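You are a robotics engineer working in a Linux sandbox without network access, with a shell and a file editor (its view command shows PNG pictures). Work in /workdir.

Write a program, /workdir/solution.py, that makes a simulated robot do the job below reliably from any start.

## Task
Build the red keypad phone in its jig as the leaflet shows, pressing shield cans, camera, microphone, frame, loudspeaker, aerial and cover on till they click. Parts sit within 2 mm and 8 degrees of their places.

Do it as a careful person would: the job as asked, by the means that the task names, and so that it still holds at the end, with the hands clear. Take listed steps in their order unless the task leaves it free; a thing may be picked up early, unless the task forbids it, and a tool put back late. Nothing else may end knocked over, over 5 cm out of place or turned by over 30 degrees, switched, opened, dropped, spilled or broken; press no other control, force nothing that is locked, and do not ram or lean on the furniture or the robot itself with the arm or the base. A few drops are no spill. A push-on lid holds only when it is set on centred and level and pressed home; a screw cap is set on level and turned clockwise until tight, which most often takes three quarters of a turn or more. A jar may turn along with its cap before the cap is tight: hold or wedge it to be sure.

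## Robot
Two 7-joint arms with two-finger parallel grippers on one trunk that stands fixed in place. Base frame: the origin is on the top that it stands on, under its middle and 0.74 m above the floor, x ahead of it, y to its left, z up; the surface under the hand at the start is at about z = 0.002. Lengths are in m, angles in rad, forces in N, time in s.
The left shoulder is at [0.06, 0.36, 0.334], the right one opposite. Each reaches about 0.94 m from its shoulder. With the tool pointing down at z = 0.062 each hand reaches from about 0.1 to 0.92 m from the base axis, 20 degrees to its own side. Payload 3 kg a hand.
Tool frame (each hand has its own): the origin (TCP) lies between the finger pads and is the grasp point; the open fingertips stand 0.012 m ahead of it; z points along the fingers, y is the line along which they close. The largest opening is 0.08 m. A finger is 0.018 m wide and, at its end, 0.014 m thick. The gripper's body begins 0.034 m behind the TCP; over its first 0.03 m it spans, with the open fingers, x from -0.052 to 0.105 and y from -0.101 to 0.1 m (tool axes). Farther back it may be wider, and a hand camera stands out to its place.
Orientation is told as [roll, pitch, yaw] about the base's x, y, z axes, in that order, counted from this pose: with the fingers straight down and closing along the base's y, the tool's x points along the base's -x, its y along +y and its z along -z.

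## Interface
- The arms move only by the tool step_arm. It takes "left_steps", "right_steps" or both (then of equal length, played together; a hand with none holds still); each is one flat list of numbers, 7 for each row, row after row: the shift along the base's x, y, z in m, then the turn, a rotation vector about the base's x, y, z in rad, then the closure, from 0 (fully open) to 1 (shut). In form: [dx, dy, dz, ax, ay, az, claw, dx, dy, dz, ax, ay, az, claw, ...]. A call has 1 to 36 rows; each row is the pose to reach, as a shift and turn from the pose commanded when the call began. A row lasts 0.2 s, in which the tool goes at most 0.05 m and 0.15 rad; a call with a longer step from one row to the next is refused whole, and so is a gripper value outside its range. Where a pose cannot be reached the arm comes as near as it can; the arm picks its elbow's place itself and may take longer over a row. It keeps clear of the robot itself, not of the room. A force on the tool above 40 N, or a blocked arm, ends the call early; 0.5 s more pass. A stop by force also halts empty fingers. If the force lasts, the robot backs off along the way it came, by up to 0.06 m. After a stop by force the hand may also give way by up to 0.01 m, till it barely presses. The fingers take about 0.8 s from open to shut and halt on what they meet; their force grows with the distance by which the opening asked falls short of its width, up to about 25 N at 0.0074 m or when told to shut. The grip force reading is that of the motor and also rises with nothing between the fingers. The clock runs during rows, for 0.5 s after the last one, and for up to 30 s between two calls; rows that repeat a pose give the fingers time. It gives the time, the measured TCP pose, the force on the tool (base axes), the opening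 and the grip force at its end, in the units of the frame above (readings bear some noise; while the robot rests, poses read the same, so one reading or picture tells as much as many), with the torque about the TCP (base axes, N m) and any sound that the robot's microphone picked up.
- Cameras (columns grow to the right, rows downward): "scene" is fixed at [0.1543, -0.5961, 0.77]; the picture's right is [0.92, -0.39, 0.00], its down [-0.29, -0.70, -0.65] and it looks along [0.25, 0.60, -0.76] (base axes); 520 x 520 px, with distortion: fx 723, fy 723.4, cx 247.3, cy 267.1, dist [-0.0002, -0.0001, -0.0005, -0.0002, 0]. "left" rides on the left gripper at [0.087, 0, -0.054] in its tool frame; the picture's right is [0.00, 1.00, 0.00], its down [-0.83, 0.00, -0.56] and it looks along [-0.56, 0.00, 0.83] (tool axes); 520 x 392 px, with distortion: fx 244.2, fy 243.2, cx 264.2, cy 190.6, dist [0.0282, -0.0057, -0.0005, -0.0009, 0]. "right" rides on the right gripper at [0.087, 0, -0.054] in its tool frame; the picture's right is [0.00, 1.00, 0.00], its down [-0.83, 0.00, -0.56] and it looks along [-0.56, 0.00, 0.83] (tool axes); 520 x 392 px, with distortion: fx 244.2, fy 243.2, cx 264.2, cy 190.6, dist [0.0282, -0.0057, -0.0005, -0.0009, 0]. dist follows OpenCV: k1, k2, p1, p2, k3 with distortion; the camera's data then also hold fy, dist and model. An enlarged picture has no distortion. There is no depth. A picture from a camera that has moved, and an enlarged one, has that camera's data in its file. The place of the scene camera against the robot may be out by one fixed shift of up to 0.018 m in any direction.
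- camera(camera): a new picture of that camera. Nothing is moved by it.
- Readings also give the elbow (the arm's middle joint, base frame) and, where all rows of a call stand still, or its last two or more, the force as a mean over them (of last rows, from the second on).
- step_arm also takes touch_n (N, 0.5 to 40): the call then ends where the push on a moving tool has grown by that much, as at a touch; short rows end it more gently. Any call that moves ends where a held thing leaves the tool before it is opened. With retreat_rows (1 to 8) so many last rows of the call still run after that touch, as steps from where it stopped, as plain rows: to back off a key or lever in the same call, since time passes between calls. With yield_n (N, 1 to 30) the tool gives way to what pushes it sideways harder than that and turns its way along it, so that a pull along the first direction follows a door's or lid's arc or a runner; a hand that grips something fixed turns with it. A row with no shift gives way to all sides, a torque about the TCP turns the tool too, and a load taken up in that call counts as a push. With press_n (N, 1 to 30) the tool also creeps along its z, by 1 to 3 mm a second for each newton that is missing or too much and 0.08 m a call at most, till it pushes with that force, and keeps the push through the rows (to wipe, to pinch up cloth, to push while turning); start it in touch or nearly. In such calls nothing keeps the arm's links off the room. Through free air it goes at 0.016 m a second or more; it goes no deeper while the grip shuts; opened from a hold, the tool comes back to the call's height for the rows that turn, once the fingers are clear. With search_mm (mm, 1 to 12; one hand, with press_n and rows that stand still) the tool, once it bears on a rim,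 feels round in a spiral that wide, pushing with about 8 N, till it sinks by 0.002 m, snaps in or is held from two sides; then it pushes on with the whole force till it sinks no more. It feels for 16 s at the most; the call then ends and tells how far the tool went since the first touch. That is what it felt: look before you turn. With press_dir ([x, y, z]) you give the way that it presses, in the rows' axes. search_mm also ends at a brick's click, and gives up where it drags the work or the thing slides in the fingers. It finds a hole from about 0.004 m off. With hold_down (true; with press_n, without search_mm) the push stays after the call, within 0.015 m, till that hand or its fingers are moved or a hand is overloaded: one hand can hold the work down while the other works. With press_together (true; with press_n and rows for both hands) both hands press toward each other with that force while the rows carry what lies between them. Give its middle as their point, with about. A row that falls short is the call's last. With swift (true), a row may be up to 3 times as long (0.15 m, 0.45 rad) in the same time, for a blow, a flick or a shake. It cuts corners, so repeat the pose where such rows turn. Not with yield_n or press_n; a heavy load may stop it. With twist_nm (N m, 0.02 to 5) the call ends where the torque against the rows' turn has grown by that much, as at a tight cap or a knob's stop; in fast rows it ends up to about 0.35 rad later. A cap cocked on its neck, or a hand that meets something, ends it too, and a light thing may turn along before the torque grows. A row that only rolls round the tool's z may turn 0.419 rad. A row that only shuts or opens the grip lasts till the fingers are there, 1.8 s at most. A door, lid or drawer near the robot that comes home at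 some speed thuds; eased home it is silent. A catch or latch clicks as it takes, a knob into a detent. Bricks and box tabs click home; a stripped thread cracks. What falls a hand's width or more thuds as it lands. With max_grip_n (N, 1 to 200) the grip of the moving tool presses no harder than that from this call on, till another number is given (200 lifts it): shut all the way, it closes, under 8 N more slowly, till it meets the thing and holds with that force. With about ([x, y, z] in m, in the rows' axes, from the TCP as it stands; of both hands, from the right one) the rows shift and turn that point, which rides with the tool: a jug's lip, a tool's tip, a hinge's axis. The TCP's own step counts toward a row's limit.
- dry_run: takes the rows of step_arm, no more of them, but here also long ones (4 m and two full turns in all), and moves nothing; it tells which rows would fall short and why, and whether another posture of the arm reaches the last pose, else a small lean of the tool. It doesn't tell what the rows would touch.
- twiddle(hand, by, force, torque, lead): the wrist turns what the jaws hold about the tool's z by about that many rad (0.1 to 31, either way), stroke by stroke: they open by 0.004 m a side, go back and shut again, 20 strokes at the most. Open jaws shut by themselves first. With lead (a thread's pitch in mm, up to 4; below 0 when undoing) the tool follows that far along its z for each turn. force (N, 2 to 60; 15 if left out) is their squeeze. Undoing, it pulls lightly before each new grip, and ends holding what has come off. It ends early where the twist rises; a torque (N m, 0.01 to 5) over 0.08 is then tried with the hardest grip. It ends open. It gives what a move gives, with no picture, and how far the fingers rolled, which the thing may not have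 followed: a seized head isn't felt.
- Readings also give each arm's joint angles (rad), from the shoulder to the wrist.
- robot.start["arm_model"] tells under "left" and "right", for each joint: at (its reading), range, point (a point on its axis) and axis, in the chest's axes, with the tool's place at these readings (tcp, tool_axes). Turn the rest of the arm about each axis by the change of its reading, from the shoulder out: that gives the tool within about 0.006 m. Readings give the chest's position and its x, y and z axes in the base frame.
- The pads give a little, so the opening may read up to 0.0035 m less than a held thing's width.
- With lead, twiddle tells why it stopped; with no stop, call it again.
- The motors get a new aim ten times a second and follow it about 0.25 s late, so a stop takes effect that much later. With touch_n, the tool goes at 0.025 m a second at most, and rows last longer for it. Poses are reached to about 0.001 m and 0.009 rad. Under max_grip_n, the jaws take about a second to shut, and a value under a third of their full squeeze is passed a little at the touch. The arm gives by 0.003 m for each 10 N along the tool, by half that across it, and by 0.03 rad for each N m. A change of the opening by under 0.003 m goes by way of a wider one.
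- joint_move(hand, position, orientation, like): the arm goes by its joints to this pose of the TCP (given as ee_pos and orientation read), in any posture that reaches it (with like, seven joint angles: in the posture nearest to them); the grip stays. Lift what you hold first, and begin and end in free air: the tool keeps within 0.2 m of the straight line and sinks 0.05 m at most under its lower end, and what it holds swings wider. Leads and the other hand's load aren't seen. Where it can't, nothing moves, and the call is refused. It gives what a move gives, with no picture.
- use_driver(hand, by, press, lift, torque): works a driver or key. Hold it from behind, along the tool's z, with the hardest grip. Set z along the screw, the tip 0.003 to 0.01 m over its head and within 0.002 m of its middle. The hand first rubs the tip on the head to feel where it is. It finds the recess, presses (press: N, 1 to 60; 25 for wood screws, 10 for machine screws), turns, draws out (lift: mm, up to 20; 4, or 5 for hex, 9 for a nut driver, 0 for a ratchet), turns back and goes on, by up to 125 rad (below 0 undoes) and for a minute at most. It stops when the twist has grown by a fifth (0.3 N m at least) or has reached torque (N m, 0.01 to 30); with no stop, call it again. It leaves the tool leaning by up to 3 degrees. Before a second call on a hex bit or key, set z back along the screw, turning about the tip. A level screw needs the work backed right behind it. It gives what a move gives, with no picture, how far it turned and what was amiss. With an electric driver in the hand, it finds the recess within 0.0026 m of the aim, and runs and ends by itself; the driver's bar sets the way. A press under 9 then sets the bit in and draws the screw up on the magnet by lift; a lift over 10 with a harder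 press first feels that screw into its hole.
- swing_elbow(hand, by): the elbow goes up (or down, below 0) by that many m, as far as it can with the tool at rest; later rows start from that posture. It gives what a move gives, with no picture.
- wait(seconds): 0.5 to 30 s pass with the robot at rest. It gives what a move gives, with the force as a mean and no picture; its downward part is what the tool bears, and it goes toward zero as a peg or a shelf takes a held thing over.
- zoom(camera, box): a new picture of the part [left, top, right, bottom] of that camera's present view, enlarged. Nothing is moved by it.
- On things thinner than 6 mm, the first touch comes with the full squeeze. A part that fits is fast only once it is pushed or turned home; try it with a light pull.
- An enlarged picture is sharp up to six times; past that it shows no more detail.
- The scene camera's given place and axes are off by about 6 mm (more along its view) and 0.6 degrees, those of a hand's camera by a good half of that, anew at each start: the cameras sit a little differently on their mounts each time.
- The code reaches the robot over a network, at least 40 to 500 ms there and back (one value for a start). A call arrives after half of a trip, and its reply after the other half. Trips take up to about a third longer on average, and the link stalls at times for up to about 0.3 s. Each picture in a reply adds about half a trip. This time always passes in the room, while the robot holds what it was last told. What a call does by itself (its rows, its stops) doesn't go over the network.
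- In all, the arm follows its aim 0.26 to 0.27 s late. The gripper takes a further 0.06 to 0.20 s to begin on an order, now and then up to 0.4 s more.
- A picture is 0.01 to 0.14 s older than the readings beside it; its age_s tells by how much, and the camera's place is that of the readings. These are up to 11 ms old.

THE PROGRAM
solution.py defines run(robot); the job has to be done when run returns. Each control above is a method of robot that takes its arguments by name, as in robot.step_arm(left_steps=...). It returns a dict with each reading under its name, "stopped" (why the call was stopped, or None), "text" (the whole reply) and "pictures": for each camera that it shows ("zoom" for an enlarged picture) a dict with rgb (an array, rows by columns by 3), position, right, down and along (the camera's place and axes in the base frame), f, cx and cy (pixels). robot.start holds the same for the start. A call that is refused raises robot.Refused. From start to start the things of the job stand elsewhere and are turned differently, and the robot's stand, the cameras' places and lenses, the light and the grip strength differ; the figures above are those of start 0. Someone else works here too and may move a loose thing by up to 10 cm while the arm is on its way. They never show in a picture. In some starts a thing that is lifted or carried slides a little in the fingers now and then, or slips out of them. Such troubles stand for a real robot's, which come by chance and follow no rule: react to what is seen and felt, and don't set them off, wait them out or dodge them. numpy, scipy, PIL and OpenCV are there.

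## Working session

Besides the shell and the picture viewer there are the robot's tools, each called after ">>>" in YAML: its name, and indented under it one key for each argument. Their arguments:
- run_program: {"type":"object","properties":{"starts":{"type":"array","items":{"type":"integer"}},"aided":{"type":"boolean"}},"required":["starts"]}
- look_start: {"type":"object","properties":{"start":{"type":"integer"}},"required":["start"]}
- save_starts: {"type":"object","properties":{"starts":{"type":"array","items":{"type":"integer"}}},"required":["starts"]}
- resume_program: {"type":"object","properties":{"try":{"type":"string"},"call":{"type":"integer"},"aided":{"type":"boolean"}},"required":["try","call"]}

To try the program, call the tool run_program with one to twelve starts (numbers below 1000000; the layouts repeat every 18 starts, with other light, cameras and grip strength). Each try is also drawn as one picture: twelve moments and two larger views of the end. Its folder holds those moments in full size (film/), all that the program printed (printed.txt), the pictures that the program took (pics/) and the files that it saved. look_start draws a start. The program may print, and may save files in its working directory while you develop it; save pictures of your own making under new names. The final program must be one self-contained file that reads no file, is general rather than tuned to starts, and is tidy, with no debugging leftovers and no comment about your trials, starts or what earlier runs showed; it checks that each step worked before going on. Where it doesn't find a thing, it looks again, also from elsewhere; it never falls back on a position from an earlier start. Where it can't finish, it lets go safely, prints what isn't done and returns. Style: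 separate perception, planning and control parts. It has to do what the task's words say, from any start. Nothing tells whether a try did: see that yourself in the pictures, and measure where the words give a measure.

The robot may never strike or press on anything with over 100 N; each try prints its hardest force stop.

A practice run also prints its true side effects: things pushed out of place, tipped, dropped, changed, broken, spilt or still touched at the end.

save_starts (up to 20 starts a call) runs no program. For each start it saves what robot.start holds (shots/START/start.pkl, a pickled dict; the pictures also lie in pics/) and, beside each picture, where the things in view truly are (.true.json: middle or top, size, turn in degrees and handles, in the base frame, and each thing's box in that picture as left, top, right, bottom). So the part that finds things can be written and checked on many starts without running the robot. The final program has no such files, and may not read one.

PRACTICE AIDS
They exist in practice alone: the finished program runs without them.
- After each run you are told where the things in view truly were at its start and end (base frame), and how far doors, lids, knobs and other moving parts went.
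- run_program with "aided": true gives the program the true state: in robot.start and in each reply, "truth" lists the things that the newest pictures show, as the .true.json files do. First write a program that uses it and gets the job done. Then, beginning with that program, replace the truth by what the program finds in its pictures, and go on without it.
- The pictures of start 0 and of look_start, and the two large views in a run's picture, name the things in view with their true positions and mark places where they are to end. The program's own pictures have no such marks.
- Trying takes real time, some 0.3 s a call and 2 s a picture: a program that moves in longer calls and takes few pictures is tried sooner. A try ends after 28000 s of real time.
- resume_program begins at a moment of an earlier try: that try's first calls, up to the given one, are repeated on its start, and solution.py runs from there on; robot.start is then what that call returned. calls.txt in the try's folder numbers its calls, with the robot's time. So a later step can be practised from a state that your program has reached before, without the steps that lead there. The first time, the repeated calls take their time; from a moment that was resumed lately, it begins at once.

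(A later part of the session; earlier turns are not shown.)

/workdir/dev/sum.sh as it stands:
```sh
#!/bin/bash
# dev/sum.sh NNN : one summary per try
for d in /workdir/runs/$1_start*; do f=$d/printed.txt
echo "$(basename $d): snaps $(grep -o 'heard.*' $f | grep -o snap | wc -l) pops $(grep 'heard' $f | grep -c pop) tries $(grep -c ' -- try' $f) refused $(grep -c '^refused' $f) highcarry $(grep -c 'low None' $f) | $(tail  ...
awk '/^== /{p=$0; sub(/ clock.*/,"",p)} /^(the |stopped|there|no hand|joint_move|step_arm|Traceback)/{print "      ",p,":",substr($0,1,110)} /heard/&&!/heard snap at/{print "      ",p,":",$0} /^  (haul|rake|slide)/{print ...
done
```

>>> run_program:
  starts: [14,18,19,20,22,25]
  aided: true

```text
start 14: the program ran to its end; ended at 1154 s after 1106 calls; force stops 0; side effects: none; picture: runs/054_start14/film.png
truly, at the start (base frame, m): front shell middle [0.492, 0.319, 0.006], turned -97.0 degrees; keypad middle [0.29, 0.162, 0.015], turned -58.0 degrees; display middle [0.251, 0.232, 0.015], turned -65.0 degrees; earpiece middle [0.292, -0.098, 0.015], turned -64.0 degrees; circuit board middle [0.211, 0.304, 0.015], turned -59.0 degrees; vibration motor middle [0.292, -0.201, 0.015], turned -64.0 degrees; earphone jack middle [0.311, -0.241, 0.016], turned -64.0 degrees; torch module middle [0.207, -0.138, 0.016], turned -64.0 degrees; sim card middle [0.262, -0.251, 0.013], turned -64.0 degrees; phone battery middle [0.464, -0.271, 0.006], turned 19.0 degrees; large shield can middle [0.254, -0.11, 0.011], turned 7.0 degrees; small shield can middle [0.334, -0.183, 0.012], turned -64.0 degrees; phone camera middle [0.352, -0.221, 0.016], turned -64.0 degrees; inner frame middle [0.473, 0.177, 0.005], turned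 151.0 degrees; round loudspeaker middle [0.27, -0.156, 0.016], turned -64.0 degrees; aerial middle [0.234, -0.194, 0.015], turned -64.0 degrees
truly, at the end (base frame, m): front shell middle [0.315, 0.02, 0.016], turned -90.0 degrees; inner frame middle [0.315, 0.02, 0.022], turned -90.0 degrees; back cover middle [0.315, 0.02, 0.025], turned -90.0 degrees; microscope head middle [0.315, -0.735, 0.054], turned -6.0 degrees; gooseneck light middle [0.275, -0.453, 0.048], turned -90.0 degrees; microscope base middle [0.345, -0.595, 0.019], turned -90.0 degrees; pillar middle [0.395, -0.445, 0.086], turned -90.0 degrees; gooseneck light middle [0.335, -0.453, 0.048], turned -90.0 degrees
96
  plan battery 464.11 -270.37 2.00 yaw 18.8 tilt 0.0 direct ('right', 0, 'cost 1.3 open 45 turn 0', '0.00 0.00 15.60 yaw 90.0 tilt 0.0')
   before grip [-0.11  0.27  0.  ] sup 0.79 F -0.2
   held [0.18 0.13 0.01] [ 0.43 -0.01 -0.23] sup 0.83 w 39.30
    low 1 floor 48
      stopped stopped (right hand): the held thing left the tool; the commanded pose is now the measured one at call 999 joint_move
stopped (right hand): the held thing left the tool; the commanded pose is now the measured one
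 -- try battery true [301  14  28] yaw -84.0 tilt 1 call 1001 real 1085
  plan battery 299.12 17.97 21.90 yaw -88.3 tilt 0.0 direct ('right', 0, 'cost 0.2 open 45 turn 0', '0.00 0.00 15.60 yaw 90.0 tilt 0.0')
   steep 0.38 ['0.63', '0.09', '0.08'] 3.48 3.16 0.00 yaw 4.8 tilt 0.0
   found 301.71 14.42 24.75 yaw -83.9 tilt 0.8 sup 0.87 like 0.97
  plan battery 301.65 14.46 24.78 yaw -83.9 tilt 0.0 direct ('right', 0, 'cost 0.2 open 45 turn 0', '0.00 0.00 15.60 yaw -90.0 tilt 0.0')
   before grip [ 0.12 -1.34  0.  ] sup 0.81 F 0.1
   held [-0.24  0.15  0.11] [ 0.18 -0.94  0.43] sup 0.81 w 39.30
    low 1 floor 49
   held [-0.04 -0.19  0.  ] [-0.43 -0.06  0.14] sup 0.77 w 39.30
   release at [ 0. -0.  0.] F -0.1
   host inner frame -0.41 -0.13 16.10 yaw 0.3 tilt 0.0
   host front shell -0.34 -0.05 10.00 yaw 0.0 tilt 0.0 sup 0.88 vis 0.12
   RESULT battery [0.13 0.51 0.48] [ 0.38  0.07 -0.02] misfit 0.51 0.69 sup 0.85 like 0.96
== back cover clock 1098.0
 -- try back cover None call 1052 real 1153
  plan back cover 432.19 -122.80 2.00 yaw 178.8 tilt 0.0 direct ('right', 0, 'cost 0.3 open 59 turn 0', '0.00 0.00 16.30 yaw -90.0 tilt 0.0')
   steep 0.79 ['0.65'] 0.07 -0.38 -0.00 yaw 0.0 tilt 0.0
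   found 431.97 -122.48 1.76 yaw 178.9 tilt 0.2 sup 0.92 like 0.98
  plan back cover 431.83 -122.63 2.00 yaw 178.9 tilt 0.0 direct ('right', 0, 'cost 0.3 open 59 turn 0', '0.00 0.00 16.30 yaw -90.0 tilt 0.0')
   before grip [-0.18 -0.24  0.  ] sup 0.87 F -0.3
   held [0.08 0.05 0.2 ] [-0.1   0.45  0.22] sup 0.85 w 53.40
    low 1 floor 50
   held [-0.17 -0.27 -0.2 ] [-0.07 -0.06 -0.35] sup 0.84 w 53.40
   release at [0. 0. 0.] F 0.8
   RESULT back cover [-0.28  0.08  0.69] [0.16 0.82 0.18] misfit 0.32 1.25 sup 0.88 like 0.96
    press z 32.10 F 0.7
    press z 32.20 F 0.0
    press z 31.90 F 2.2
      heard snap at call 1091 step_arm
    press z 31.00 F 2.5
   RESULT back cover [-0.45 -0.2  -0.22] [0.11 0.07 0.07] misfit 0.53 -0.06 sup 0.84 like 0.94
The phone is built.
clock 1154.1

start 18: the program ran to its end; ended at 983 s after 1006 calls; force stops 0; side effects: none; picture: runs/054_start18/film.png
truly, at the start (base frame, m): front shell middle [0.536, 0.316, 0.006], turned -115.0 degrees; keypad middle [0.234, 0.167, 0.015], turned -111.0 degrees; display middle [0.267, 0.24, 0.015], turned -118.0 degrees; earpiece middle [0.33, -0.062, 0.015], turned -91.0 degrees; circuit board middle [0.3, 0.315, 0.015], turned -112.0 degrees; vibration motor middle [0.282, -0.153, 0.015], turned -91.0 degrees; earphone jack middle [0.281, -0.197, 0.016], turned -91.0 degrees; torch module middle [0.236, -0.058, 0.016], turned -91.0 degrees; sim card middle [0.233, -0.184, 0.013], turned -91.0 degrees; phone battery middle [0.421, -0.309, 0.006], turned 176.0 degrees; large shield can middle [0.353, -0.278, 0.003], turned -134.0 degrees; small shield can middle [0.328, -0.156, 0.012], turned -91.0 degrees; phone camera middle [0.327, -0.198, 0.016], turned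 -91.0 degrees; microphone middle [0.284, -0.057, 0.014], turned -91.0 degrees; inner frame middle [0.44, 0.156, 0.005], turned -2.0 degrees; round loudspeaker middle [0.283, -0.103, 0.016], turned -91.0 degrees
truly, at the end (base frame, m): front shell middle [0.315, 0.02, 0.016], turned -90.0 degrees; inner frame middle [0.315, 0.02, 0.022], turned -90.0 degrees; back cover middle [0.315, 0.02, 0.025], turned -90.0 degrees
turn 0', '0.00 0.00 14.80 yaw 90.0 tilt 0.0')
   before grip [-0.12  0.01 -0.  ] sup 0.78 F 0.4
   held [0.07 0.01 0.39] [-2.01 -0.87 -0.19] sup 0.70 w 6.70
    low 1 floor 48
   held [ 0.07  0.02 -0.02] [-0.04 -0.67 -0.18] sup 0.73 w 6.70
   release at [-0.    0.    0.67] F 0.9
   host inner frame -0.16 0.66 16.10 yaw 0.0 tilt 0.0
   host front shell -0.05 0.01 10.00 yaw -0.1 tilt 0.0 sup 0.84 vis 0.09
   RESULT earphone jack [ 0.1  -1.1   0.92] [-0.52  0.12  0.12] misfit 1.09 0.98 sup 0.78 like 0.99
== battery clock 891.5
 -- try battery true [ 421 -309    6] yaw 176.0 tilt 0 call 905 real 956
  plan battery 421.11 -307.61 2.00 yaw 176.0 tilt 0.0 direct ('left', 0, 'cost 1.4 open 45 turn 0', '0.00 0.00 15.60 yaw 90.0 tilt 0.0')
   steep 0.50 ['0.64', '0.07', '0.04'] 0.09 1.28 -0.00 yaw -0.1 tilt 0.0
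   found 421.01 -308.64 2.61 yaw 176.0 tilt 1.2 sup 0.80 like 0.94
  plan battery 420.63 -309.23 2.00 yaw 175.9 tilt 0.0 direct ('left', 0, 'cost 1.5 open 45 turn 0', '0.00 0.00 15.60 yaw 90.0 tilt 0.0')
   before grip [-0.63  0.19  0.  ] sup 0.88 F 0.4
   held [ 0.6   0.52 -0.42] [ 0.5  -0.1   0.36] sup 0.87 w 39.20
    low 2 floor 48
   held [ 0.1   0.04 -0.05] [0.16 0.16 0.01] sup 0.85 w 39.20
   release at [-0.  0.  0.] F -0.4
   host inner frame -0.18 -0.75 16.10 yaw 0.1 tilt 0.0
   host front shell -0.14 -0.46 10.00 yaw -0.2 tilt 0.0 sup 0.87 vis 0.15
   RESULT battery [-0.11  0.33  0.82] [ 0.03  0.26 -0.04] misfit 0.36 0.92 sup 0.86 like 0.96
== back cover clock 930.6
 -- try back cover None call 951 real 992
  plan back cover 446.31 -95.27 2.00 yaw -38.8 tilt 0.0 direct ('left', 0, 'cost 0.3 open 59 turn 0', '0.00 0.00 16.30 yaw -90.0 tilt 0.0')
   steep 0.50 ['0.48'] 0.64 -0.35 -0.00 yaw -0.2 tilt 0.0
   found 446.69 -95.97 1.97 yaw -39.0 tilt 0.3 sup 0.93 like 0.82
  plan back cover 446.70 -96.11 2.00 yaw -39.0 tilt 0.0 direct ('left', 0, 'cost 0.3 open 59 turn 0', '0.00 0.00 16.30 yaw -90.0 tilt 0.0')
   before grip [ 0.1 -0.1 -0. ] sup 0.88 F -0.9
   held [ 0.2  -0.02  0.02] [-0.05  1.   -0.38] sup 0.82 w 53.70
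    low 1 floor 50
   held [ 0.39 -0.03 -0.11] [ 0.04 -0.2   0.42] sup 0.85 w 53.70
   release at [0. 0. 0.] F -0.9
   RESULT back cover [0.58 0.22 0.48] [0.46 2.06 0.23] misfit 0.93 1.94 sup 0.88 like 0.94
    press z 32.10 F 0.6
    press z 31.90 F 3.7
      heard snap at call 995 step_arm
    press z 31.10 F 2.8
   RESULT back cover [ 0.7   0.35 -0.4 ] [0.21 0.06 0.52] misfit 1.09 -0.15 sup 0.85 like 0.96
The phone is built.
clock 983.2

start 19: the program ran to its end; ended at 1371 s after 1105 calls; force stops 0; side effects: none; picture: runs/054_start19/film.png
truly, at the start (base frame, m): front shell middle [0.519, 0.313, 0.006], turned 101.0 degrees; keypad middle [0.148, 0.08, 0.015], turned -116.0 degrees; display middle [0.188, 0.15, 0.014], turned -123.0 degrees; earpiece middle [0.356, -0.1, 0.015], turned -89.0 degrees; circuit board middle [0.228, 0.222, 0.015], turned -117.0 degrees; vibration motor middle [0.311, -0.193, 0.015], turned -89.0 degrees; earphone jack middle [0.311, -0.237, 0.016], turned -89.0 degrees; torch module middle [0.262, -0.099, 0.016], turned -89.0 degrees; sim card middle [0.261, -0.226, 0.016], turned -87.0 degrees; phone battery middle [0.144, -0.097, 0.004], turned 80.0 degrees; large shield can middle [0.246, -0.237, 0.01], turned 130.0 degrees; small shield can middle [0.357, -0.194, 0.012], turned -89.0 degrees; phone camera middle [0.357, -0.236, 0.016], turned -89.0 degrees; inner frame middle [0.453, 0.111, 0.005], turned 149.0 degrees; round loudspeaker middle [0.31, -0.143, 0.016], turned -89.0 degrees; aerial middle [0.262, -0.161, 0.015], turned -89.0 degrees
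truly, at the end (base frame, m): front shell middle [0.315, 0.02, 0.016], turned -90.0 degrees; inner frame middle [0.315, 0.02, 0.022], turned -90.0 degrees; back cover middle [0.315, 0.02, 0.025], turned -90.0 degrees; microscope head middle [0.315, -0.735, 0.054], turned -6.0 degrees; gooseneck light middle [0.275, -0.454, 0.048], turned -90.0 degrees; microscope base middle [0.345, -0.595, 0.019], turned -90.0 degrees; pillar middle [0.395, -0.445, 0.086], turned -90.0 degrees; gooseneck light middle [0.335, -0.454, 0.048], turned -90.0 degrees
ilt 0.0')
   before grip [-0.44  0.98 -0.  ] sup 0.83 F -0.3
   held [-0.05  0.01 -0.  ] [-1.65  0.07 -0.17] sup 0.82 w 6.20
    low None floor 48
refused
refused
   held [-0.01  0.02 -0.03] [-0.03  0.21  0.14] sup 0.82 w 6.20
   release at [ 0.   -0.    0.25] F 0.1
   host inner frame -0.40 -0.05 16.10 yaw 0.3 tilt 0.0
   host front shell -0.50 0.03 10.00 yaw 0.0 tilt 0.0 sup 0.87 vis 0.11
   RESULT earphone jack [0.06 0.2  0.09] [ 1.35 -0.01 -0.08] misfit 0.16 0.25 sup 0.62 like 0.96
== battery clock 1257.2
 -- try battery true [144 -97   4] yaw 80.0 tilt 0 call 1004 real 1279
  plan battery 144.67 -96.30 2.00 yaw 80.0 tilt 0.0 direct ('right', 0, 'cost 2.4 open 45 turn 0', '0.00 0.00 15.60 yaw 90.0 tilt 0.0')
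   steep 0.38 ['0.58', '0.05'] 0.11 0.02 -0.00 yaw -0.5 tilt 0.0
   found 143.66 -96.46 0.21 yaw 80.0 tilt 0.9 sup 0.86 like 0.97
  plan battery 143.35 -96.45 -0.00 yaw 80.1 tilt 0.0 direct ('right', 0, 'cost 2.5 open 45 turn 0', '0.00 0.00 15.60 yaw 90.0 tilt 0.0')
   before grip [-0.18  0.11  0.  ] sup 0.80 F -0.1
   held [-0.04  0.    0.19] [ 0.21 -0.34 -0.13] sup 0.77 w 39.10
    low None floor 48
refused
refused
   held [-0.07 -0.07  0.16] [ 0.26  0.17 -0.06] sup 0.85 w 39.10
   release at [-0.  -0.   0.1] F 0.1
   host inner frame -0.07 -0.59 16.10 yaw 0.1 tilt 0.0
   host front shell -0.52 -0.43 10.00 yaw -0.4 tilt 0.0 sup 0.80 vis 0.17
   RESULT battery [-0.18  0.8  -0.22] [0.94 0.78 0.55] misfit 0.92 0.49 sup 0.78 like 0.96
== back cover clock 1306.2
 -- try back cover None call 1040 real 1331
  plan back cover 453.18 -52.73 2.00 yaw 14.3 tilt 0.0 direct ('right', 0, 'cost 1.1 open 59 turn 0', '0.00 0.00 16.30 yaw 90.0 tilt 0.0')
   steep 0.84 ['0.69'] -0.10 0.17 -0.00 yaw -0.1 tilt 0.0
   found 453.16 -52.56 2.41 yaw 14.2 tilt 0.4 sup 0.90 like 0.98
  plan back cover 453.08 -52.02 2.00 yaw 14.2 tilt 0.0 direct ('right', 0, 'cost 1.1 open 59 turn 0', '0.00 0.00 16.30 yaw 90.0 tilt 0.0')
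   before grip [-0.31 -0.08  0.  ] sup 0.87 F 0.0
   held [ 0.11  0.16 -0.03] [0.14 0.06 0.16] sup 0.84 w 53.50
    low 1 floor 50
   held [-0.02  0.18 -0.19] [ 0.11 -0.07 -0.21] sup 0.82 w 53.50
   release at [ 0. -0.  0.] F -0.2
   RESULT back cover [0.81 0.34 0.82] [0.18 0.16 0.06] misfit 0.92 1.09 sup 0.90 like 0.99
    press z 32.10 F 0.9
    press z 31.90 F 4.0
      heard snap at call 1081 step_arm
    press z 31.00 F 4.2
   RESULT back cover [ 0.28 -0.1  -0.12] [ 0.23  0.19 -0.  ] misfit 0.33 0.21 sup 0.87 like 0.97
The phone is built.
clock 1371.1

start 20: the program ran to its end; ended at 1044 s after 963 calls; force stops 0; side effects: none; picture: runs/054_start20/film.png
truly, at the start (base frame, m): front shell middle [0.45, 0.524, 0.004], turned 90.0 degrees; keypad middle [0.308, 0.24, 0.015], turned -87.0 degrees; display middle [0.308, 0.32, 0.015], turned -94.0 degrees; earpiece middle [0.291, 0.003, 0.015], turned -91.0 degrees; circuit board middle [0.308, 0.402, 0.015], turned -88.0 degrees; vibration motor middle [0.243, -0.088, 0.015], turned -91.0 degrees; earphone jack middle [0.243, -0.132, 0.016], turned -91.0 degrees; torch module middle [0.197, 0.006, 0.016], turned -91.0 degrees; sim card middle [0.195, -0.12, 0.013], turned -91.0 degrees; phone battery middle [0.405, -0.091, 0.006], turned 70.0 degrees; large shield can middle [0.375, 0.2, 0.006], turned 179.0 degrees; small shield can middle [0.289, -0.091, 0.012], turned -91.0 degrees; phone camera middle [0.289, -0.133, 0.016], turned -91.0 degrees; inner frame middle [0.443, 0.187, 0.005], turned -15.0 degrees; round loudspeaker middle [0.244, -0.039, 0.016], turned -91.0 degrees; aerial middle [0.196, -0.056, 0.015], turned -91.0 degrees
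truly, at the end (base frame, m): front shell middle [0.315, 0.12, 0.016], turned -90.0 degrees; display middle [0.333, 0.12, 0.015], turned -90.0 degrees; circuit board middle [0.315, 0.12, 0.019], turned -90.0 degrees; large shield can middle [0.344, 0.129, 0.02], turned 90.0 degrees; inner frame middle [0.315, 0.12, 0.022], turned -90.0 degrees; back cover middle [0.315, 0.12, 0.025], turned -90.0 degrees; microscope head middle [0.315, -0.635, 0.054], turned -6.0 degrees; focus bracket middle [0.36, -0.756, 0.025], turned -84.0 degrees
.80 yaw 90.0 tilt 0.0')
   before grip [ 0.22  0.61 -0.  ] sup 0.81 F 0.5
   held [-0.38  0.01  0.35] [-3.59  0.47 -0.23] sup 0.75 w 5.80
    low None floor 48
refused
refused
   held [-0.08  0.02  0.01] [-1.4   0.86 -0.33] sup 0.78 w 5.80
   release at [-0.    0.    0.66] F -0.4
   host inner frame -0.04 0.25 16.10 yaw 0.5 tilt 0.0
   host front shell -0.19 0.38 10.00 yaw 0.1 tilt 0.0 sup 0.88 vis 0.10
   RESULT earphone jack [-0.15  0.32  0.04] [ 0.16 -1.02 -0.12] misfit 0.37 0.12 sup 0.86 like 0.96
== battery clock 948.1
 -- try battery true [405 -91   6] yaw 70.0 tilt 0 call 872 real 958
  plan battery 404.60 -91.05 2.00 yaw 70.0 tilt 0.0 direct ('right', 0, 'cost 0.3 open 45 turn 0', '0.00 0.00 15.60 yaw 90.0 tilt 0.0')
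   steep 0.39 ['0.61', '0.07', '0.04'] 0.09 0.29 -0.00 yaw 0.5 tilt 0.0
   found 404.14 -91.26 2.17 yaw 69.7 tilt 0.7 sup 0.77 like 0.94
  plan battery 403.67 -91.05 2.00 yaw 70.0 tilt 0.0 direct ('right', 0, 'cost 0.3 open 45 turn 0', '0.00 0.00 15.60 yaw 90.0 tilt 0.0')
   before grip [ 0.24  0.45 -0.  ] sup 0.80 F -0.5
   held [-0.31 -0.36  0.06] [0.5  0.01 0.39] sup 0.84 w 39.70
    low 1 floor 48
   held [ 0.03 -0.7   0.55] [-0.45  0.12 -0.05] sup 0.86 w 39.70
   release at [-0.    0.    0.49] F 0.1
   host inner frame -0.24 0.17 16.10 yaw 0.5 tilt 0.0
   host front shell -0.24 0.44 10.00 yaw 0.1 tilt 0.0 sup 0.85 vis 0.16
   RESULT battery [ 0.12 -0.15  0.84] [ 0.24 -0.01 -0.1 ] misfit 0.23 0.96 sup 0.90 like 0.94
== back cover clock 983.6
 -- try back cover None call 905 real 988
  plan back cover 431.84 29.01 2.00 yaw -4.8 tilt 0.0 direct ('right', 0, 'cost 1.4 open 59 turn 0', '0.00 0.00 16.30 yaw 90.0 tilt 0.0')
   steep 0.85 ['0.70', '0.03'] 0.26 -0.05 0.00 yaw 0.1 tilt 0.0
   found 432.08 28.93 1.94 yaw -4.8 tilt 0.3 sup 0.92 like 0.99
  plan back cover 432.00 28.85 2.00 yaw -4.7 tilt 0.0 direct ('right', 0, 'cost 1.4 open 59 turn 0', '0.00 0.00 16.30 yaw 90.0 tilt 0.0')
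   before grip [0.31 0.39 0.  ] sup 0.84 F 1.0
   held [ 0.09 -0.06  0.19] [0.09 0.03 0.26] sup 0.82 w 53.80
    low 1 floor 50
   held [-0.07  0.19 -0.4 ] [ 0.24  0.06 -0.17] sup 0.86 w 53.90
   release at [0. 0. 0.] F 1.1
   RESULT back cover [ 0.3  -0.13  0.86] [ 0.45  0.49 -0.04] misfit 0.41 1.58 sup 0.86 like 0.99
    press z 32.20 F -0.6
    press z 32.00 F 2.8
      heard snap at call 949 step_arm
    press z 31.00 F 2.4
   RESULT back cover [ 0.07 -0.3  -0.32] [ 0.07  0.15 -0.02] misfit 0.33 -0.18 sup 0.84 like 0.99
The phone is built.
clock 1043.7

start 22: the program ran to its end; ended at 1820 s after 1147 calls; force stops 0; side effects: none; picture: runs/054_start22/film.png
truly, at the start (base frame, m): front shell middle [0.452, 0.708, 0.006], turned 133.0 degrees; earpiece middle [0.193, 0.269, 0.015], turned -75.0 degrees; vibration motor middle [0.172, 0.169, 0.015], turned -75.0 degrees; earphone jack middle [0.183, 0.126, 0.016], turned -75.0 degrees; torch module middle [0.101, 0.248, 0.016], turned -75.0 degrees; sim card middle [0.133, 0.126, 0.013], turned -75.0 degrees; phone battery middle [0.443, 0.084, 0.006], turned -72.0 degrees; large shield can middle [0.144, 0.09, 0.006], turned -41.0 degrees; small shield can middle [0.217, 0.179, 0.012], turned -75.0 degrees; phone camera middle [0.227, 0.138, 0.016], turned -75.0 degrees; inner frame middle [0.38, 0.409, 0.005], turned 7.0 degrees; round loudspeaker middle [0.159, 0.217, 0.016], turned -75.0 degrees; aerial middle [0.117, 0.188, 0.015], turned -75.0 degrees; back cover middle [0.398, 0.231, 0.008], turned -8.0 degrees; leaflet middle [0.552, 0.355, 0.135], turned -90.0 degrees; eyecup middle [0.435, -0.08, 0.012], turned -90.0 degrees
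truly, at the end (base frame, m): front shell middle [0.265, 0.37, 0.016], turned -90.0 degrees; inner frame middle [0.265, 0.37, 0.022], turned -90.0 degrees; back cover middle [0.265, 0.37, 0.025], turned -90.0 degrees; focus bracket middle [0.31, -0.506, 0.025], turned -84.0 degrees
.03  0.33 -0.  ] sup 0.88 F 1.1
   held [-0.32 -0.02  1.02] [ 1.9  -0.48  0.53] sup 0.77 w 6.40
    low 1 floor 48
   held [-0.01 -0.01  0.05] [-0.21  0.23 -0.05] sup 0.78 w 6.40
   release at [ 0.  -0.   1.3] F -0.3
   host inner frame -0.23 0.06 16.10 yaw -0.0 tilt 0.0
   host front shell -0.21 -0.05 10.00 yaw 0.1 tilt 0.0 sup 0.91 vis 0.17
   RESULT earphone jack [-0.32 -0.04 -0.09] [ 0.71  1.47 -0.45] misfit 0.30 0.07 sup 0.92 like 1.00
== battery clock 1673.2
 -- try battery true [443  84   6] yaw -72.0 tilt 0 call 1014 real 1617
  plan battery 443.20 83.97 2.00 yaw -71.7 tilt 0.0 direct ('left', 0, 'cost 5.7 open 45 turn 0', '0.00 0.00 15.60 yaw -90.0 tilt 0.0')
   steep 0.55 ['0.63', '0.07', '0.06'] 0.10 -0.09 -0.00 yaw 0.0 tilt 0.0
   found 443.17 83.99 2.27 yaw -71.8 tilt 0.5 sup 0.82 like 0.96
  plan battery 442.89 84.12 2.00 yaw -71.7 tilt 0.0 direct ('left', 0, 'cost 5.7 open 45 turn 0', '0.00 0.00 15.60 yaw -90.0 tilt 0.0')
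   before grip [ 0.32 -0.08 -0.  ] sup 0.75 F -0.5
   held [-0.15 -0.46 -0.24] [-0.18  0.07 -0.11] sup 0.77 w 39.20
    low None floor 48
refused
   held [-0.02  0.26  0.27] [-0.24  0.29 -0.19] sup 0.77 w 39.20
   release at [-0.    0.    0.09] F 0.7
   host inner frame -0.18 0.33 16.10 yaw -0.0 tilt 0.0
   host front shell -0.26 -0.21 10.00 yaw 0.1 tilt 0.0 sup 0.82 vis 0.17
   RESULT battery [-0.15 -0.09 -0.06] [-0.18  0.29 -0.1 ] misfit 0.19 0.13 sup 0.76 like 0.94
== back cover clock 1723.8
 -- try back cover true [398 231   8] yaw -8.0 tilt 0 call 1049 real 1669
  plan back cover 398.41 230.16 2.00 yaw -8.2 tilt 0.0 direct ('left', 0, 'cost 6.2 open 80 turn 0', '-10.50 0.00 16.30 yaw -90.0 tilt 0.0')
   steep 0.78 ['0.67'] -0.37 0.05 -0.00 yaw -0.0 tilt 0.0
   found 398.20 230.28 2.03 yaw -8.2 tilt 0.2 sup 0.94 like 0.94
  plan back cover 398.29 230.20 2.00 yaw -8.2 tilt 0.0 direct ('left', 0, 'cost 6.2 open 80 turn 0', '-10.50 0.00 16.30 yaw -90.0 tilt 0.0')
   before grip [-0.02  0.25 -0.  ] sup 0.92 F 2.5
   held [-0.08 -0.44  0.11] [-0.05  0.28 -0.11] sup 0.82 w 53.70
    low None floor 50
refused
   held [ 0.18 -0.04 -0.17] [0.03 0.13 0.34] sup 0.88 w 53.70
   release at [0. 0. 0.] F 0.2
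   RESULT back cover [0.31 0.18 0.97] [-0.1  -0.08  0.08] misfit 0.40 1.11 sup 0.87 like 0.90
    press z 32.10 F 0.6
    press z 31.70 F 2.6
      heard snap at call 1101 step_arm
    press z 30.70 F 4.2
   RESULT back cover [0.14 0.1  0.11] [-0.16  0.04  0.16] misfit 0.28 0.31 sup 0.82 like 0.89
The phone is built.
clock 1819.6

start 25: the program ran to its end; ended at 1679 s after 1247 calls; force stops 2, the hardest at 43 N; side effects: none; picture: runs/054_start25/film.png
truly, at the start (base frame, m): front shell middle [0.423, 0.701, 0.006], turned 90.0 degrees; keypad middle [0.169, 0.523, 0.015], turned -113.0 degrees; display middle [0.205, 0.594, 0.015], turned -120.0 degrees; earpiece middle [0.364, 0.31, 0.015], turned -100.0 degrees; circuit board middle [0.241, 0.668, 0.015], turned -114.0 degrees; vibration motor middle [0.303, 0.227, 0.015], turned -100.0 degrees; earphone jack middle [0.295, 0.184, 0.016], turned -100.0 degrees; torch module middle [0.272, 0.328, 0.016], turned -100.0 degrees; sim card middle [0.25, 0.204, 0.013], turned -100.0 degrees; phone battery middle [0.438, 0.218, 0.006], turned 12.0 degrees; large shield can middle [0.142, 0.276, 0.001], turned 36.0 degrees; small shield can middle [0.348, 0.217, 0.012], turned -100.0 degrees; phone camera middle [0.341, 0.176, 0.016], turned -100.0 degrees; microphone middle [0.319, 0.322, 0.014], turned -100.0 degrees; inner frame middle [0.382, 0.562, 0.005], turned 15.0 degrees; round loudspeaker middle [0.311, 0.276, 0.016], turned -100.0 degrees
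truly, at the end (base frame, m): front shell middle [0.315, 0.42, 0.016], turned -90.0 degrees; keypad middle [0.277, 0.42, 0.014], turned -90.0 degrees; earpiece middle [0.369, 0.42, 0.015], turned -90.0 degrees; circuit board middle [0.21, 0.431, 0.014], turned -99.0 degrees; vibration motor middle [0.18, 0.427, 0.027], turned -88.0 degrees; earphone jack middle [0.205, 0.485, 0.009], turned -180.0 degrees; torch module middle [0.212, 0.421, 0.037], turned -99.0 degrees; phone battery middle [0.144, 0.447, 0.018], turned -98.0 degrees; large shield can middle [0.222, 0.438, 0.024], turned -98.0 degrees; small shield can middle [0.236, 0.413, 0.019], turned -99.0 degrees; phone camera middle [0.206, 0.435, 0.015], turned -99.0 degrees; microphone middle [0.16, 0.45, 0.001], turned 167.0 degrees; inner frame middle [0.164, 0.444, 0.02], turned -98.0 degrees; round loudspeaker middle [0.189, 0.448, 0.029], turned -99.0 degrees; back cover middle [0.314, 0.42, 0.027], turned -92.0 degrees
not get there
      stopped stopped in row 2 (left hand): the force on the tool changed by as much as was asked; the commanded pose now lies on the row's line, as far along as the tool got at call 1076 step_arm
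 -- try back cover None call 1076 real 1732
  plan back cover 326.93 420.87 39.13 yaw -90.4 tilt 1.2 direct ('left', 0, 'cost 3.1 open 59 turn 0', '0.00 0.00 16.30 yaw -90.0 tilt 0.0')
   steep 0.00 ['0.06'] 2.65 10.19 -0.22 yaw 179.4 tilt 1.2
  plan back cover 401.20 419.85 2.00 yaw -77.3 tilt 0.0 direct ('left', 0, 'cost 3.4 open 59 turn 0', '0.00 15.00 16.30 yaw 90.0 tilt 0.0')
   steep 0.12 ['0.36'] -8.37 2.14 -0.00 yaw -4.0 tilt 0.0
   found 399.89 421.37 17.04 yaw -77.9 tilt 15.3 sup 0.87 like 0.97
  plan back cover 399.89 421.37 17.04 yaw -77.9 tilt 15.3 direct ('left', 0, 'cost 2.0 open 59 turn 0', '0.00 0.00 16.30 yaw 90.0 tilt 0.0')
   before grip [0.11 0.82 0.  ] sup 0.72 F -0.9
   held [-0.17 -0.1   0.25] [ 0.   -0.34 -0.26] sup 0.73 w 53.40
    low None floor 65
refused
refused
   held [-0.07 -0.04  0.04] [-0.27  0.19 -0.02] sup 0.72 w 53.40
      heard pop at call 1148 joint_move
   held [-0.66 -0.24  0.72] [-0.96  0.43 -0.11] sup 0.67 w 53.60
    low None floor 65
refused
refused
   held [ 0.36  0.23 -0.17] [ 0.17 -0.08 -0.16] sup 0.70 w 53.60
   release at [-3.23 -2.46 14.85] F -1.0
the back cover meets something
 -- try back cover None call 1163 real 1879
  plan back cover 399.87 421.46 32.33 yaw -78.0 tilt 15.2 direct ('left', 0, 'cost 2.0 open 59 turn 0', '0.00 0.00 16.30 yaw -90.0 tilt 0.0')
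   steep 0.04 ['0.22'] -3.11 6.20 0.37 yaw 3.7 tilt 15.2
   found 396.45 423.50 18.33 yaw -76.0 tilt 16.2 sup 0.85 like 0.93
  plan back cover 396.45 423.50 18.33 yaw -76.0 tilt 16.2 direct ('left', 0, 'cost 2.1 open 59 turn 0', '0.00 0.00 16.30 yaw -90.0 tilt 0.0')
   before grip [ 0.6  -0.18  0.  ] sup 0.79 F 0.0
   held [-0.12 -0.49 -0.17] [-0.53 -0.26  0.  ] sup 0.84 w 53.60
    low None floor 66
refused
refused
      heard pop, pop at call 1184 joint_move
   held [-0.15  0.58 -0.16] [-0.56  0.3   0.26] sup 0.73 w 53.60
      heard snap at call 1189 joint_move
   release at [-0.  0.  0.] F 3.1
   RESULT back cover [-0.05 -0.76  1.93] [-1.3   0.23 -1.01] misfit 1.24 3.47 sup 0.82 like 0.94
    press z 33.00 F 1.4
    press z 32.90 F 4.7
    press z 32.90 F 4.9
    press z 32.80 F 9.1
    press z 32.60 F 10.8
    press z 32.50 F 14.8
    press z 32.50 F 17.5
    press z 32.40 F 21.4
    press z 32.30 F 25.1
The phone is built.
clock 1679.3
```

```bash
cd /workdir; dev/sum.sh 054 30; grep -n -A22 "== back cover" runs/054_start25/printed.txt
```

```text
054_start14: snaps 8 pops 0 tries 21 refused 6 highcarry 2 | The phone is built. clock 1154.1 
      1        == inner frame : stopped (left hand): the held thing left the tool; the commanded pose is now the measured one
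      1        == battery : stopped (right hand): the held thing left the tool; the commanded pose is now the measured one
054_start18: snaps 8 pops 0 tries 21 refused 3 highcarry 1 | The phone is built. clock 983.2 
      1        == inner frame : the inner frame is not in the fingers
054_start19: snaps 8 pops 0 tries 20 refused 15 highcarry 6 | The phone is built. clock 1371.1 
      1        == large shield can : the SIM card has moved
054_start20: snaps 8 pops 0 tries 20 refused 5 highcarry 2 | The phone is built. clock 1043.7 
054_start22: snaps 8 pops 0 tries 24 refused 38 highcarry 7 | The phone is built. clock 1819.6 
      2         : the right hand does not get there
      1        == earpiece :   haul None [  5.64 -31.5    0.  ]
      1        == keypad :   haul None [11.88 29.71  0.  ]
      1        == keypad : the keypad has moved
      1        == keypad :   haul None [12.09 29.63  0.  ]
      1        == keypad : stopped (left hand): the held thing left the tool; the commanded pose is now the measured one
      1        == microphone :   haul ('left', '216.49 178.53 20.30 yaw 104.9 tilt 0.0') [ 21.63 -23.58   0.  ]
054_start25: snaps 8 pops 3 tries 35 refused 32 highcarry 10 | The phone is built. clock 1679.3 
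      3         : the right hand does not get there
      8        == front shell : the right hand does not get there
      1        == front shell : stopped (left hand): the force on the tool passed its limit at 43 N (the readings are from after the stop); th
      1        == keypad : stopped (left hand): the held thing left the tool; the commanded pose is now the measured one
      1        == large shield can :   rake ('left', '146.48 252.16 16.45 yaw -3.6 tilt 45.8')
      1        == large shield can :   rake ('left', '133.65 232.16 16.27 yaw -22.9 tilt 49.3')
      1        == large shield can :   rake ('left', '127.31 213.44 16.45 yaw -17.8 tilt 45.8')
      1        == inner frame : the inner frame has not gone into its place
      1        == battery : the battery is not in the fingers
      1        == back cover :       heard pop, pop at call 1073 joint_move
      1        == back cover : the left hand does not get there
      1        == back cover :       heard pop at call 1148 joint_move
      1        == back cover : the back cover meets something
      1        == back cover :       heard pop, pop at call 1184 joint_move
390:== back cover clock 1465.6
391- -- try back cover None call 1039 real 1674
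392-  plan back cover 453.20 360.85 2.00 yaw -0.2 tilt 0.0 direct ('left', 0, 'cost 5.8 open 80 turn 0', '-10.50 0.00 16.30 yaw -90.0 tilt 0.0')
393-   steep 0.72 ['0.64'] 0.23 0.39 0.00 yaw 0.0 tilt 0.0
394-   found 453.37 361.38 1.90 yaw -0.1 tilt 0.6 sup 0.90 like 0.99
395-  plan back cover 453.38 361.26 2.00 yaw -0.1 tilt 0.0 direct ('left', 0, 'cost 5.8 open 80 turn 0', '-10.50 0.00 16.30 yaw -90.0 tilt 0.0')
396-   before grip [-0.04 -0.26  0.  ] sup 0.87 F 1.2
397-   held [ 0.36  0.27 -0.  ] [ 0.07 -0.17  0.31] sup 0.80 w 54.00
398-    low None floor 50
399-refused
400-refused
401-      heard pop, pop at call 1073 joint_move
402-      stopped stopped (left hand): the force on the tool passed its limit at 43 N (the readings are from after the stop); the commanded pose is now the measured one at call 1074 joint_move
403-   held [-1.31  0.34  1.62] [-0.58  0.4   0.11] sup 0.28 w 53.80
404-the left hand does not get there
405-      stopped stopped in row 2 (left hand): the force on the tool changed by as much as was asked; the commanded pose now lies on the row's line, as far along as the tool got at call 1076 step_arm
406- -- try back cover None call 1076 real 1732
407-  plan back cover 326.93 420.87 39.13 yaw -90.4 tilt 1.2 direct ('left', 0, 'cost 3.1 open 59 turn 0', '0.00 0.00 16.30 yaw -90.0 tilt 0.0')
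408-   steep 0.00 ['0.06'] 2.65 10.19 -0.22 yaw 179.4 tilt 1.2
409-  plan back cover 401.20 419.85 2.00 yaw -77.3 tilt 0.0 direct ('left', 0, 'cost 3.4 open 59 turn 0', '0.00 15.00 16.30 yaw 90.0 tilt 0.0')
410-   steep 0.12 ['0.36'] -8.37 2.14 -0.00 yaw -4.0 tilt 0.0
411-   found 399.89 421.37 17.04 yaw -77.9 tilt 15.3 sup 0.87 like 0.97
412-  plan back cover 399.89 421.37 17.04 yaw -77.9 tilt 15.3 direct ('left', 0, 'cost 2.0 open 59 turn 0', '0.00 0.00 16.30 yaw 90.0 tilt 0.0')
```

View /workdir/runs/054_start25/film.png

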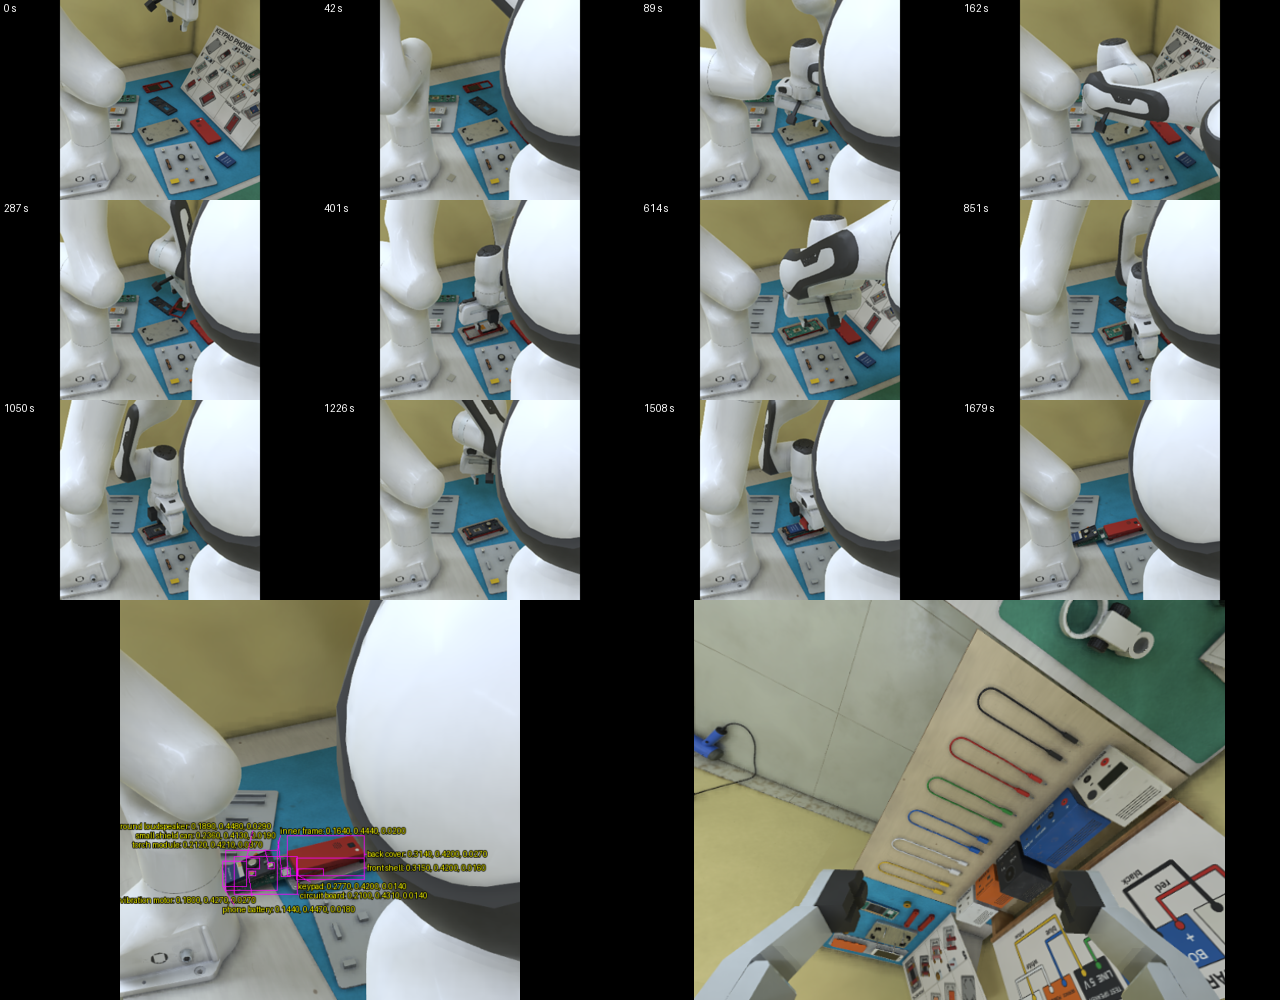

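```bash
cd /workdir; sed -n 1066,1077p runs/054_start25/calls.txt; head -60 runs/054_start25/printed.txt | cut -c1-200 | uniq -c; ls runs/054_start25/*.pk | tr '\n' ' ' | sed 's/runs.054_start25.//g'
```

```text
1066 1494.4 s step_arm
1067 1495.3 s joint_move
1068 1496.4 s joint_move
1069 1496.5 s zoom
1070 1499.0 s joint_move
1071 1501.6 s joint_move
1072 1503.4 s joint_move
1073 1505.6 s joint_move
1074 1506.9 s joint_move
1075 1507.0 s zoom
1076 1508.3 s step_arm
1077 1511.2 s step_arm
      1 calibrated left 11 ('315.06 420.03 2.00 yaw -90.1 tilt 0.0', 'sup 0.80') [ 2.09  3.1  -6.54] [ 3.16 -5.73 -4.23] 1.0016 [0.16 0.14 0.14]
      2 the right hand does not get there
     13 refused
      1 the right hand does not get there
      1 calibrated right 5 ('314.78 420.02 2.00 yaw -89.8 tilt 0.0', 'sup 0.77') [ 1.95  0.71 -1.49] [10.42 -4.29 -6.18] 0.9956 [0.12 0.22 0.29]
      1 == front shell clock 210.5
      1  -- try front shell true [423 701   6] yaw 90.0 tilt 0 call 114 real 328
      1   plan front shell 423.19 700.42 2.00 yaw 89.5 tilt 0.0 direct ('left', 0, 'cost 3.4 open 59 turn 0', '0.00 0.00 13.80 yaw -90.0 tilt 0.0')
      1 the right hand does not get there
      1  -- try front shell true [423 701   6] yaw 90.0 tilt 0 call 114 real 350
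      1   plan front shell 423.19 700.42 2.00 yaw 89.5 tilt 0.0 direct ('left', 0, 'cost 3.4 open 59 turn 0', '0.00 0.00 13.80 yaw -90.0 tilt 0.0')
      1 the right hand does not get there
      1  -- try front shell true [423 701   6] yaw 90.0 tilt 0 call 114 real 371
      1   plan front shell 423.19 700.42 2.00 yaw 89.5 tilt 0.0 direct ('left', 0, 'cost 3.4 open 59 turn 0', '0.00 0.00 13.80 yaw -90.0 tilt 0.0')
      1 the right hand does not get there
      1  -- try front shell true [423 701   6] yaw 90.0 tilt 0 call 114 real 392
      1   plan front shell 423.19 700.42 2.00 yaw 89.5 tilt 0.0 direct ('left', 0, 'cost 3.4 open 59 turn 0', '0.00 0.00 13.80 yaw -90.0 tilt 0.0')
      1 the right hand does not get there
      1  -- try front shell true [423 701   6] yaw 90.0 tilt 0 call 114 real 414
      1   plan front shell 423.19 700.42 2.00 yaw 89.5 tilt 0.0 direct ('left', 0, 'cost 3.4 open 59 turn 0', '0.00 0.00 13.80 yaw -90.0 tilt 0.0')
      1 the right hand does not get there
      1  -- try front shell true [423 701   6] yaw 90.0 tilt 0 call 114 real 435
      1   plan front shell 423.19 700.42 2.00 yaw 89.5 tilt 0.0 direct ('left', 0, 'cost 3.4 open 59 turn 0', '0.00 0.00 13.80 yaw -90.0 tilt 0.0')
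      1 the right hand does not get there
      1  -- try front shell true [423 701   6] yaw 90.0 tilt 0 call 114 real 455
      1   plan front shell 423.19 700.42 2.00 yaw 89.5 tilt 0.0 direct ('left', 0, 'cost 3.4 open 59 turn 0', '0.00 0.00 13.80 yaw -90.0 tilt 0.0')
      1 the right hand does not get there
      1  -- try front shell true [423 701   6] yaw 90.0 tilt 0 call 114 real 479
      1   plan front shell 423.19 700.42 2.00 yaw 89.5 tilt 0.0 direct ('left', 0, 'cost 3.4 open 59 turn 0', '0.00 0.00 13.80 yaw -90.0 tilt 0.0')
      1 the right hand does not get there
      1  -- try front shell true [423 701   6] yaw 90.0 tilt 0 call 114 real 501
      1   plan front shell 423.19 700.42 2.00 yaw 89.5 tilt 0.0 direct ('left', 0, 'cost 3.4 open 59 turn 0', '0.00 0.00 13.80 yaw -90.0 tilt 0.0')
      1    steep 0.34 ['0.56', '0.20'] 0.20 -0.08 0.00 yaw 0.2 tilt 0.0
      1    found 423.36 700.46 2.09 yaw 89.5 tilt 0.2 sup 0.76 like 0.97
      1   plan front shell 423.47 700.38 2.00 yaw 89.5 tilt 0.0 direct ('left', 0, 'cost 1.9 open 59 turn 0', '0.00 0.00 13.80 yaw -90.0 tilt 0.0')
      1    before grip [ 0.25 -0.03 -0.  ] sup 0.82 F 0.2
      1    held [-0.18 -0.16 -0.08] [ 0.06  0.06 -0.04] sup 0.80 w 53.20
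      1     low None floor 38
      2 refused
      1       stopped stopped (left hand): the force on the tool passed its limit at 43 N (the readings are from after the stop); the commanded pose is now the measured one at call 138 joint_move
      1 stopped (left hand): the force on the tool passed its limit at 43 N (the readings are from after the stop); the commanded pose is now the measured one
      1  -- try front shell true [438 515  11] yaw -48.0 tilt 4 call 140 real 544
      1   plan front shell 380.04 469.82 2.00 yaw -65.4 tilt 0.0 aside ('left', 0, 'cost 11.2 open 59 turn 0', '0.00 15.00 19.00 yaw 90.0 tilt 0.0')
      1    steep 0.00 ['0.33', '0.08'] -17.62 74.28 0.00 yaw 17.1 tilt 0.0
      1    found 437.13 514.07 7.81 yaw -48.8 tilt 6.3 sup 0.73 like 0.99
      1   plan front shell 437.13 514.07 7.81 yaw -48.8 tilt 6.3 direct ('left', 0, 'cost 2.4 open 59 turn 0', '0.00 0.00 13.80 yaw 90.0 tilt 0.0')
state_0114.pk state_0140.pk state_0177.pk state_0227.pk state_0260.pk state_0279.pk state_0317.pk state_0353.pk state_0402.pk state_0424.pk state_0444.pk state_0463.pk state_0519.pk state_0567.pk state_0617.pk state_0661.pk state_0721.pk state_0772.pk state_0805.pk state_0862.pk state_0901.pk state_0934.pk state_0985.pk state_1002.pk state_1039.pk state_1076.pk state_1163.pk 
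```

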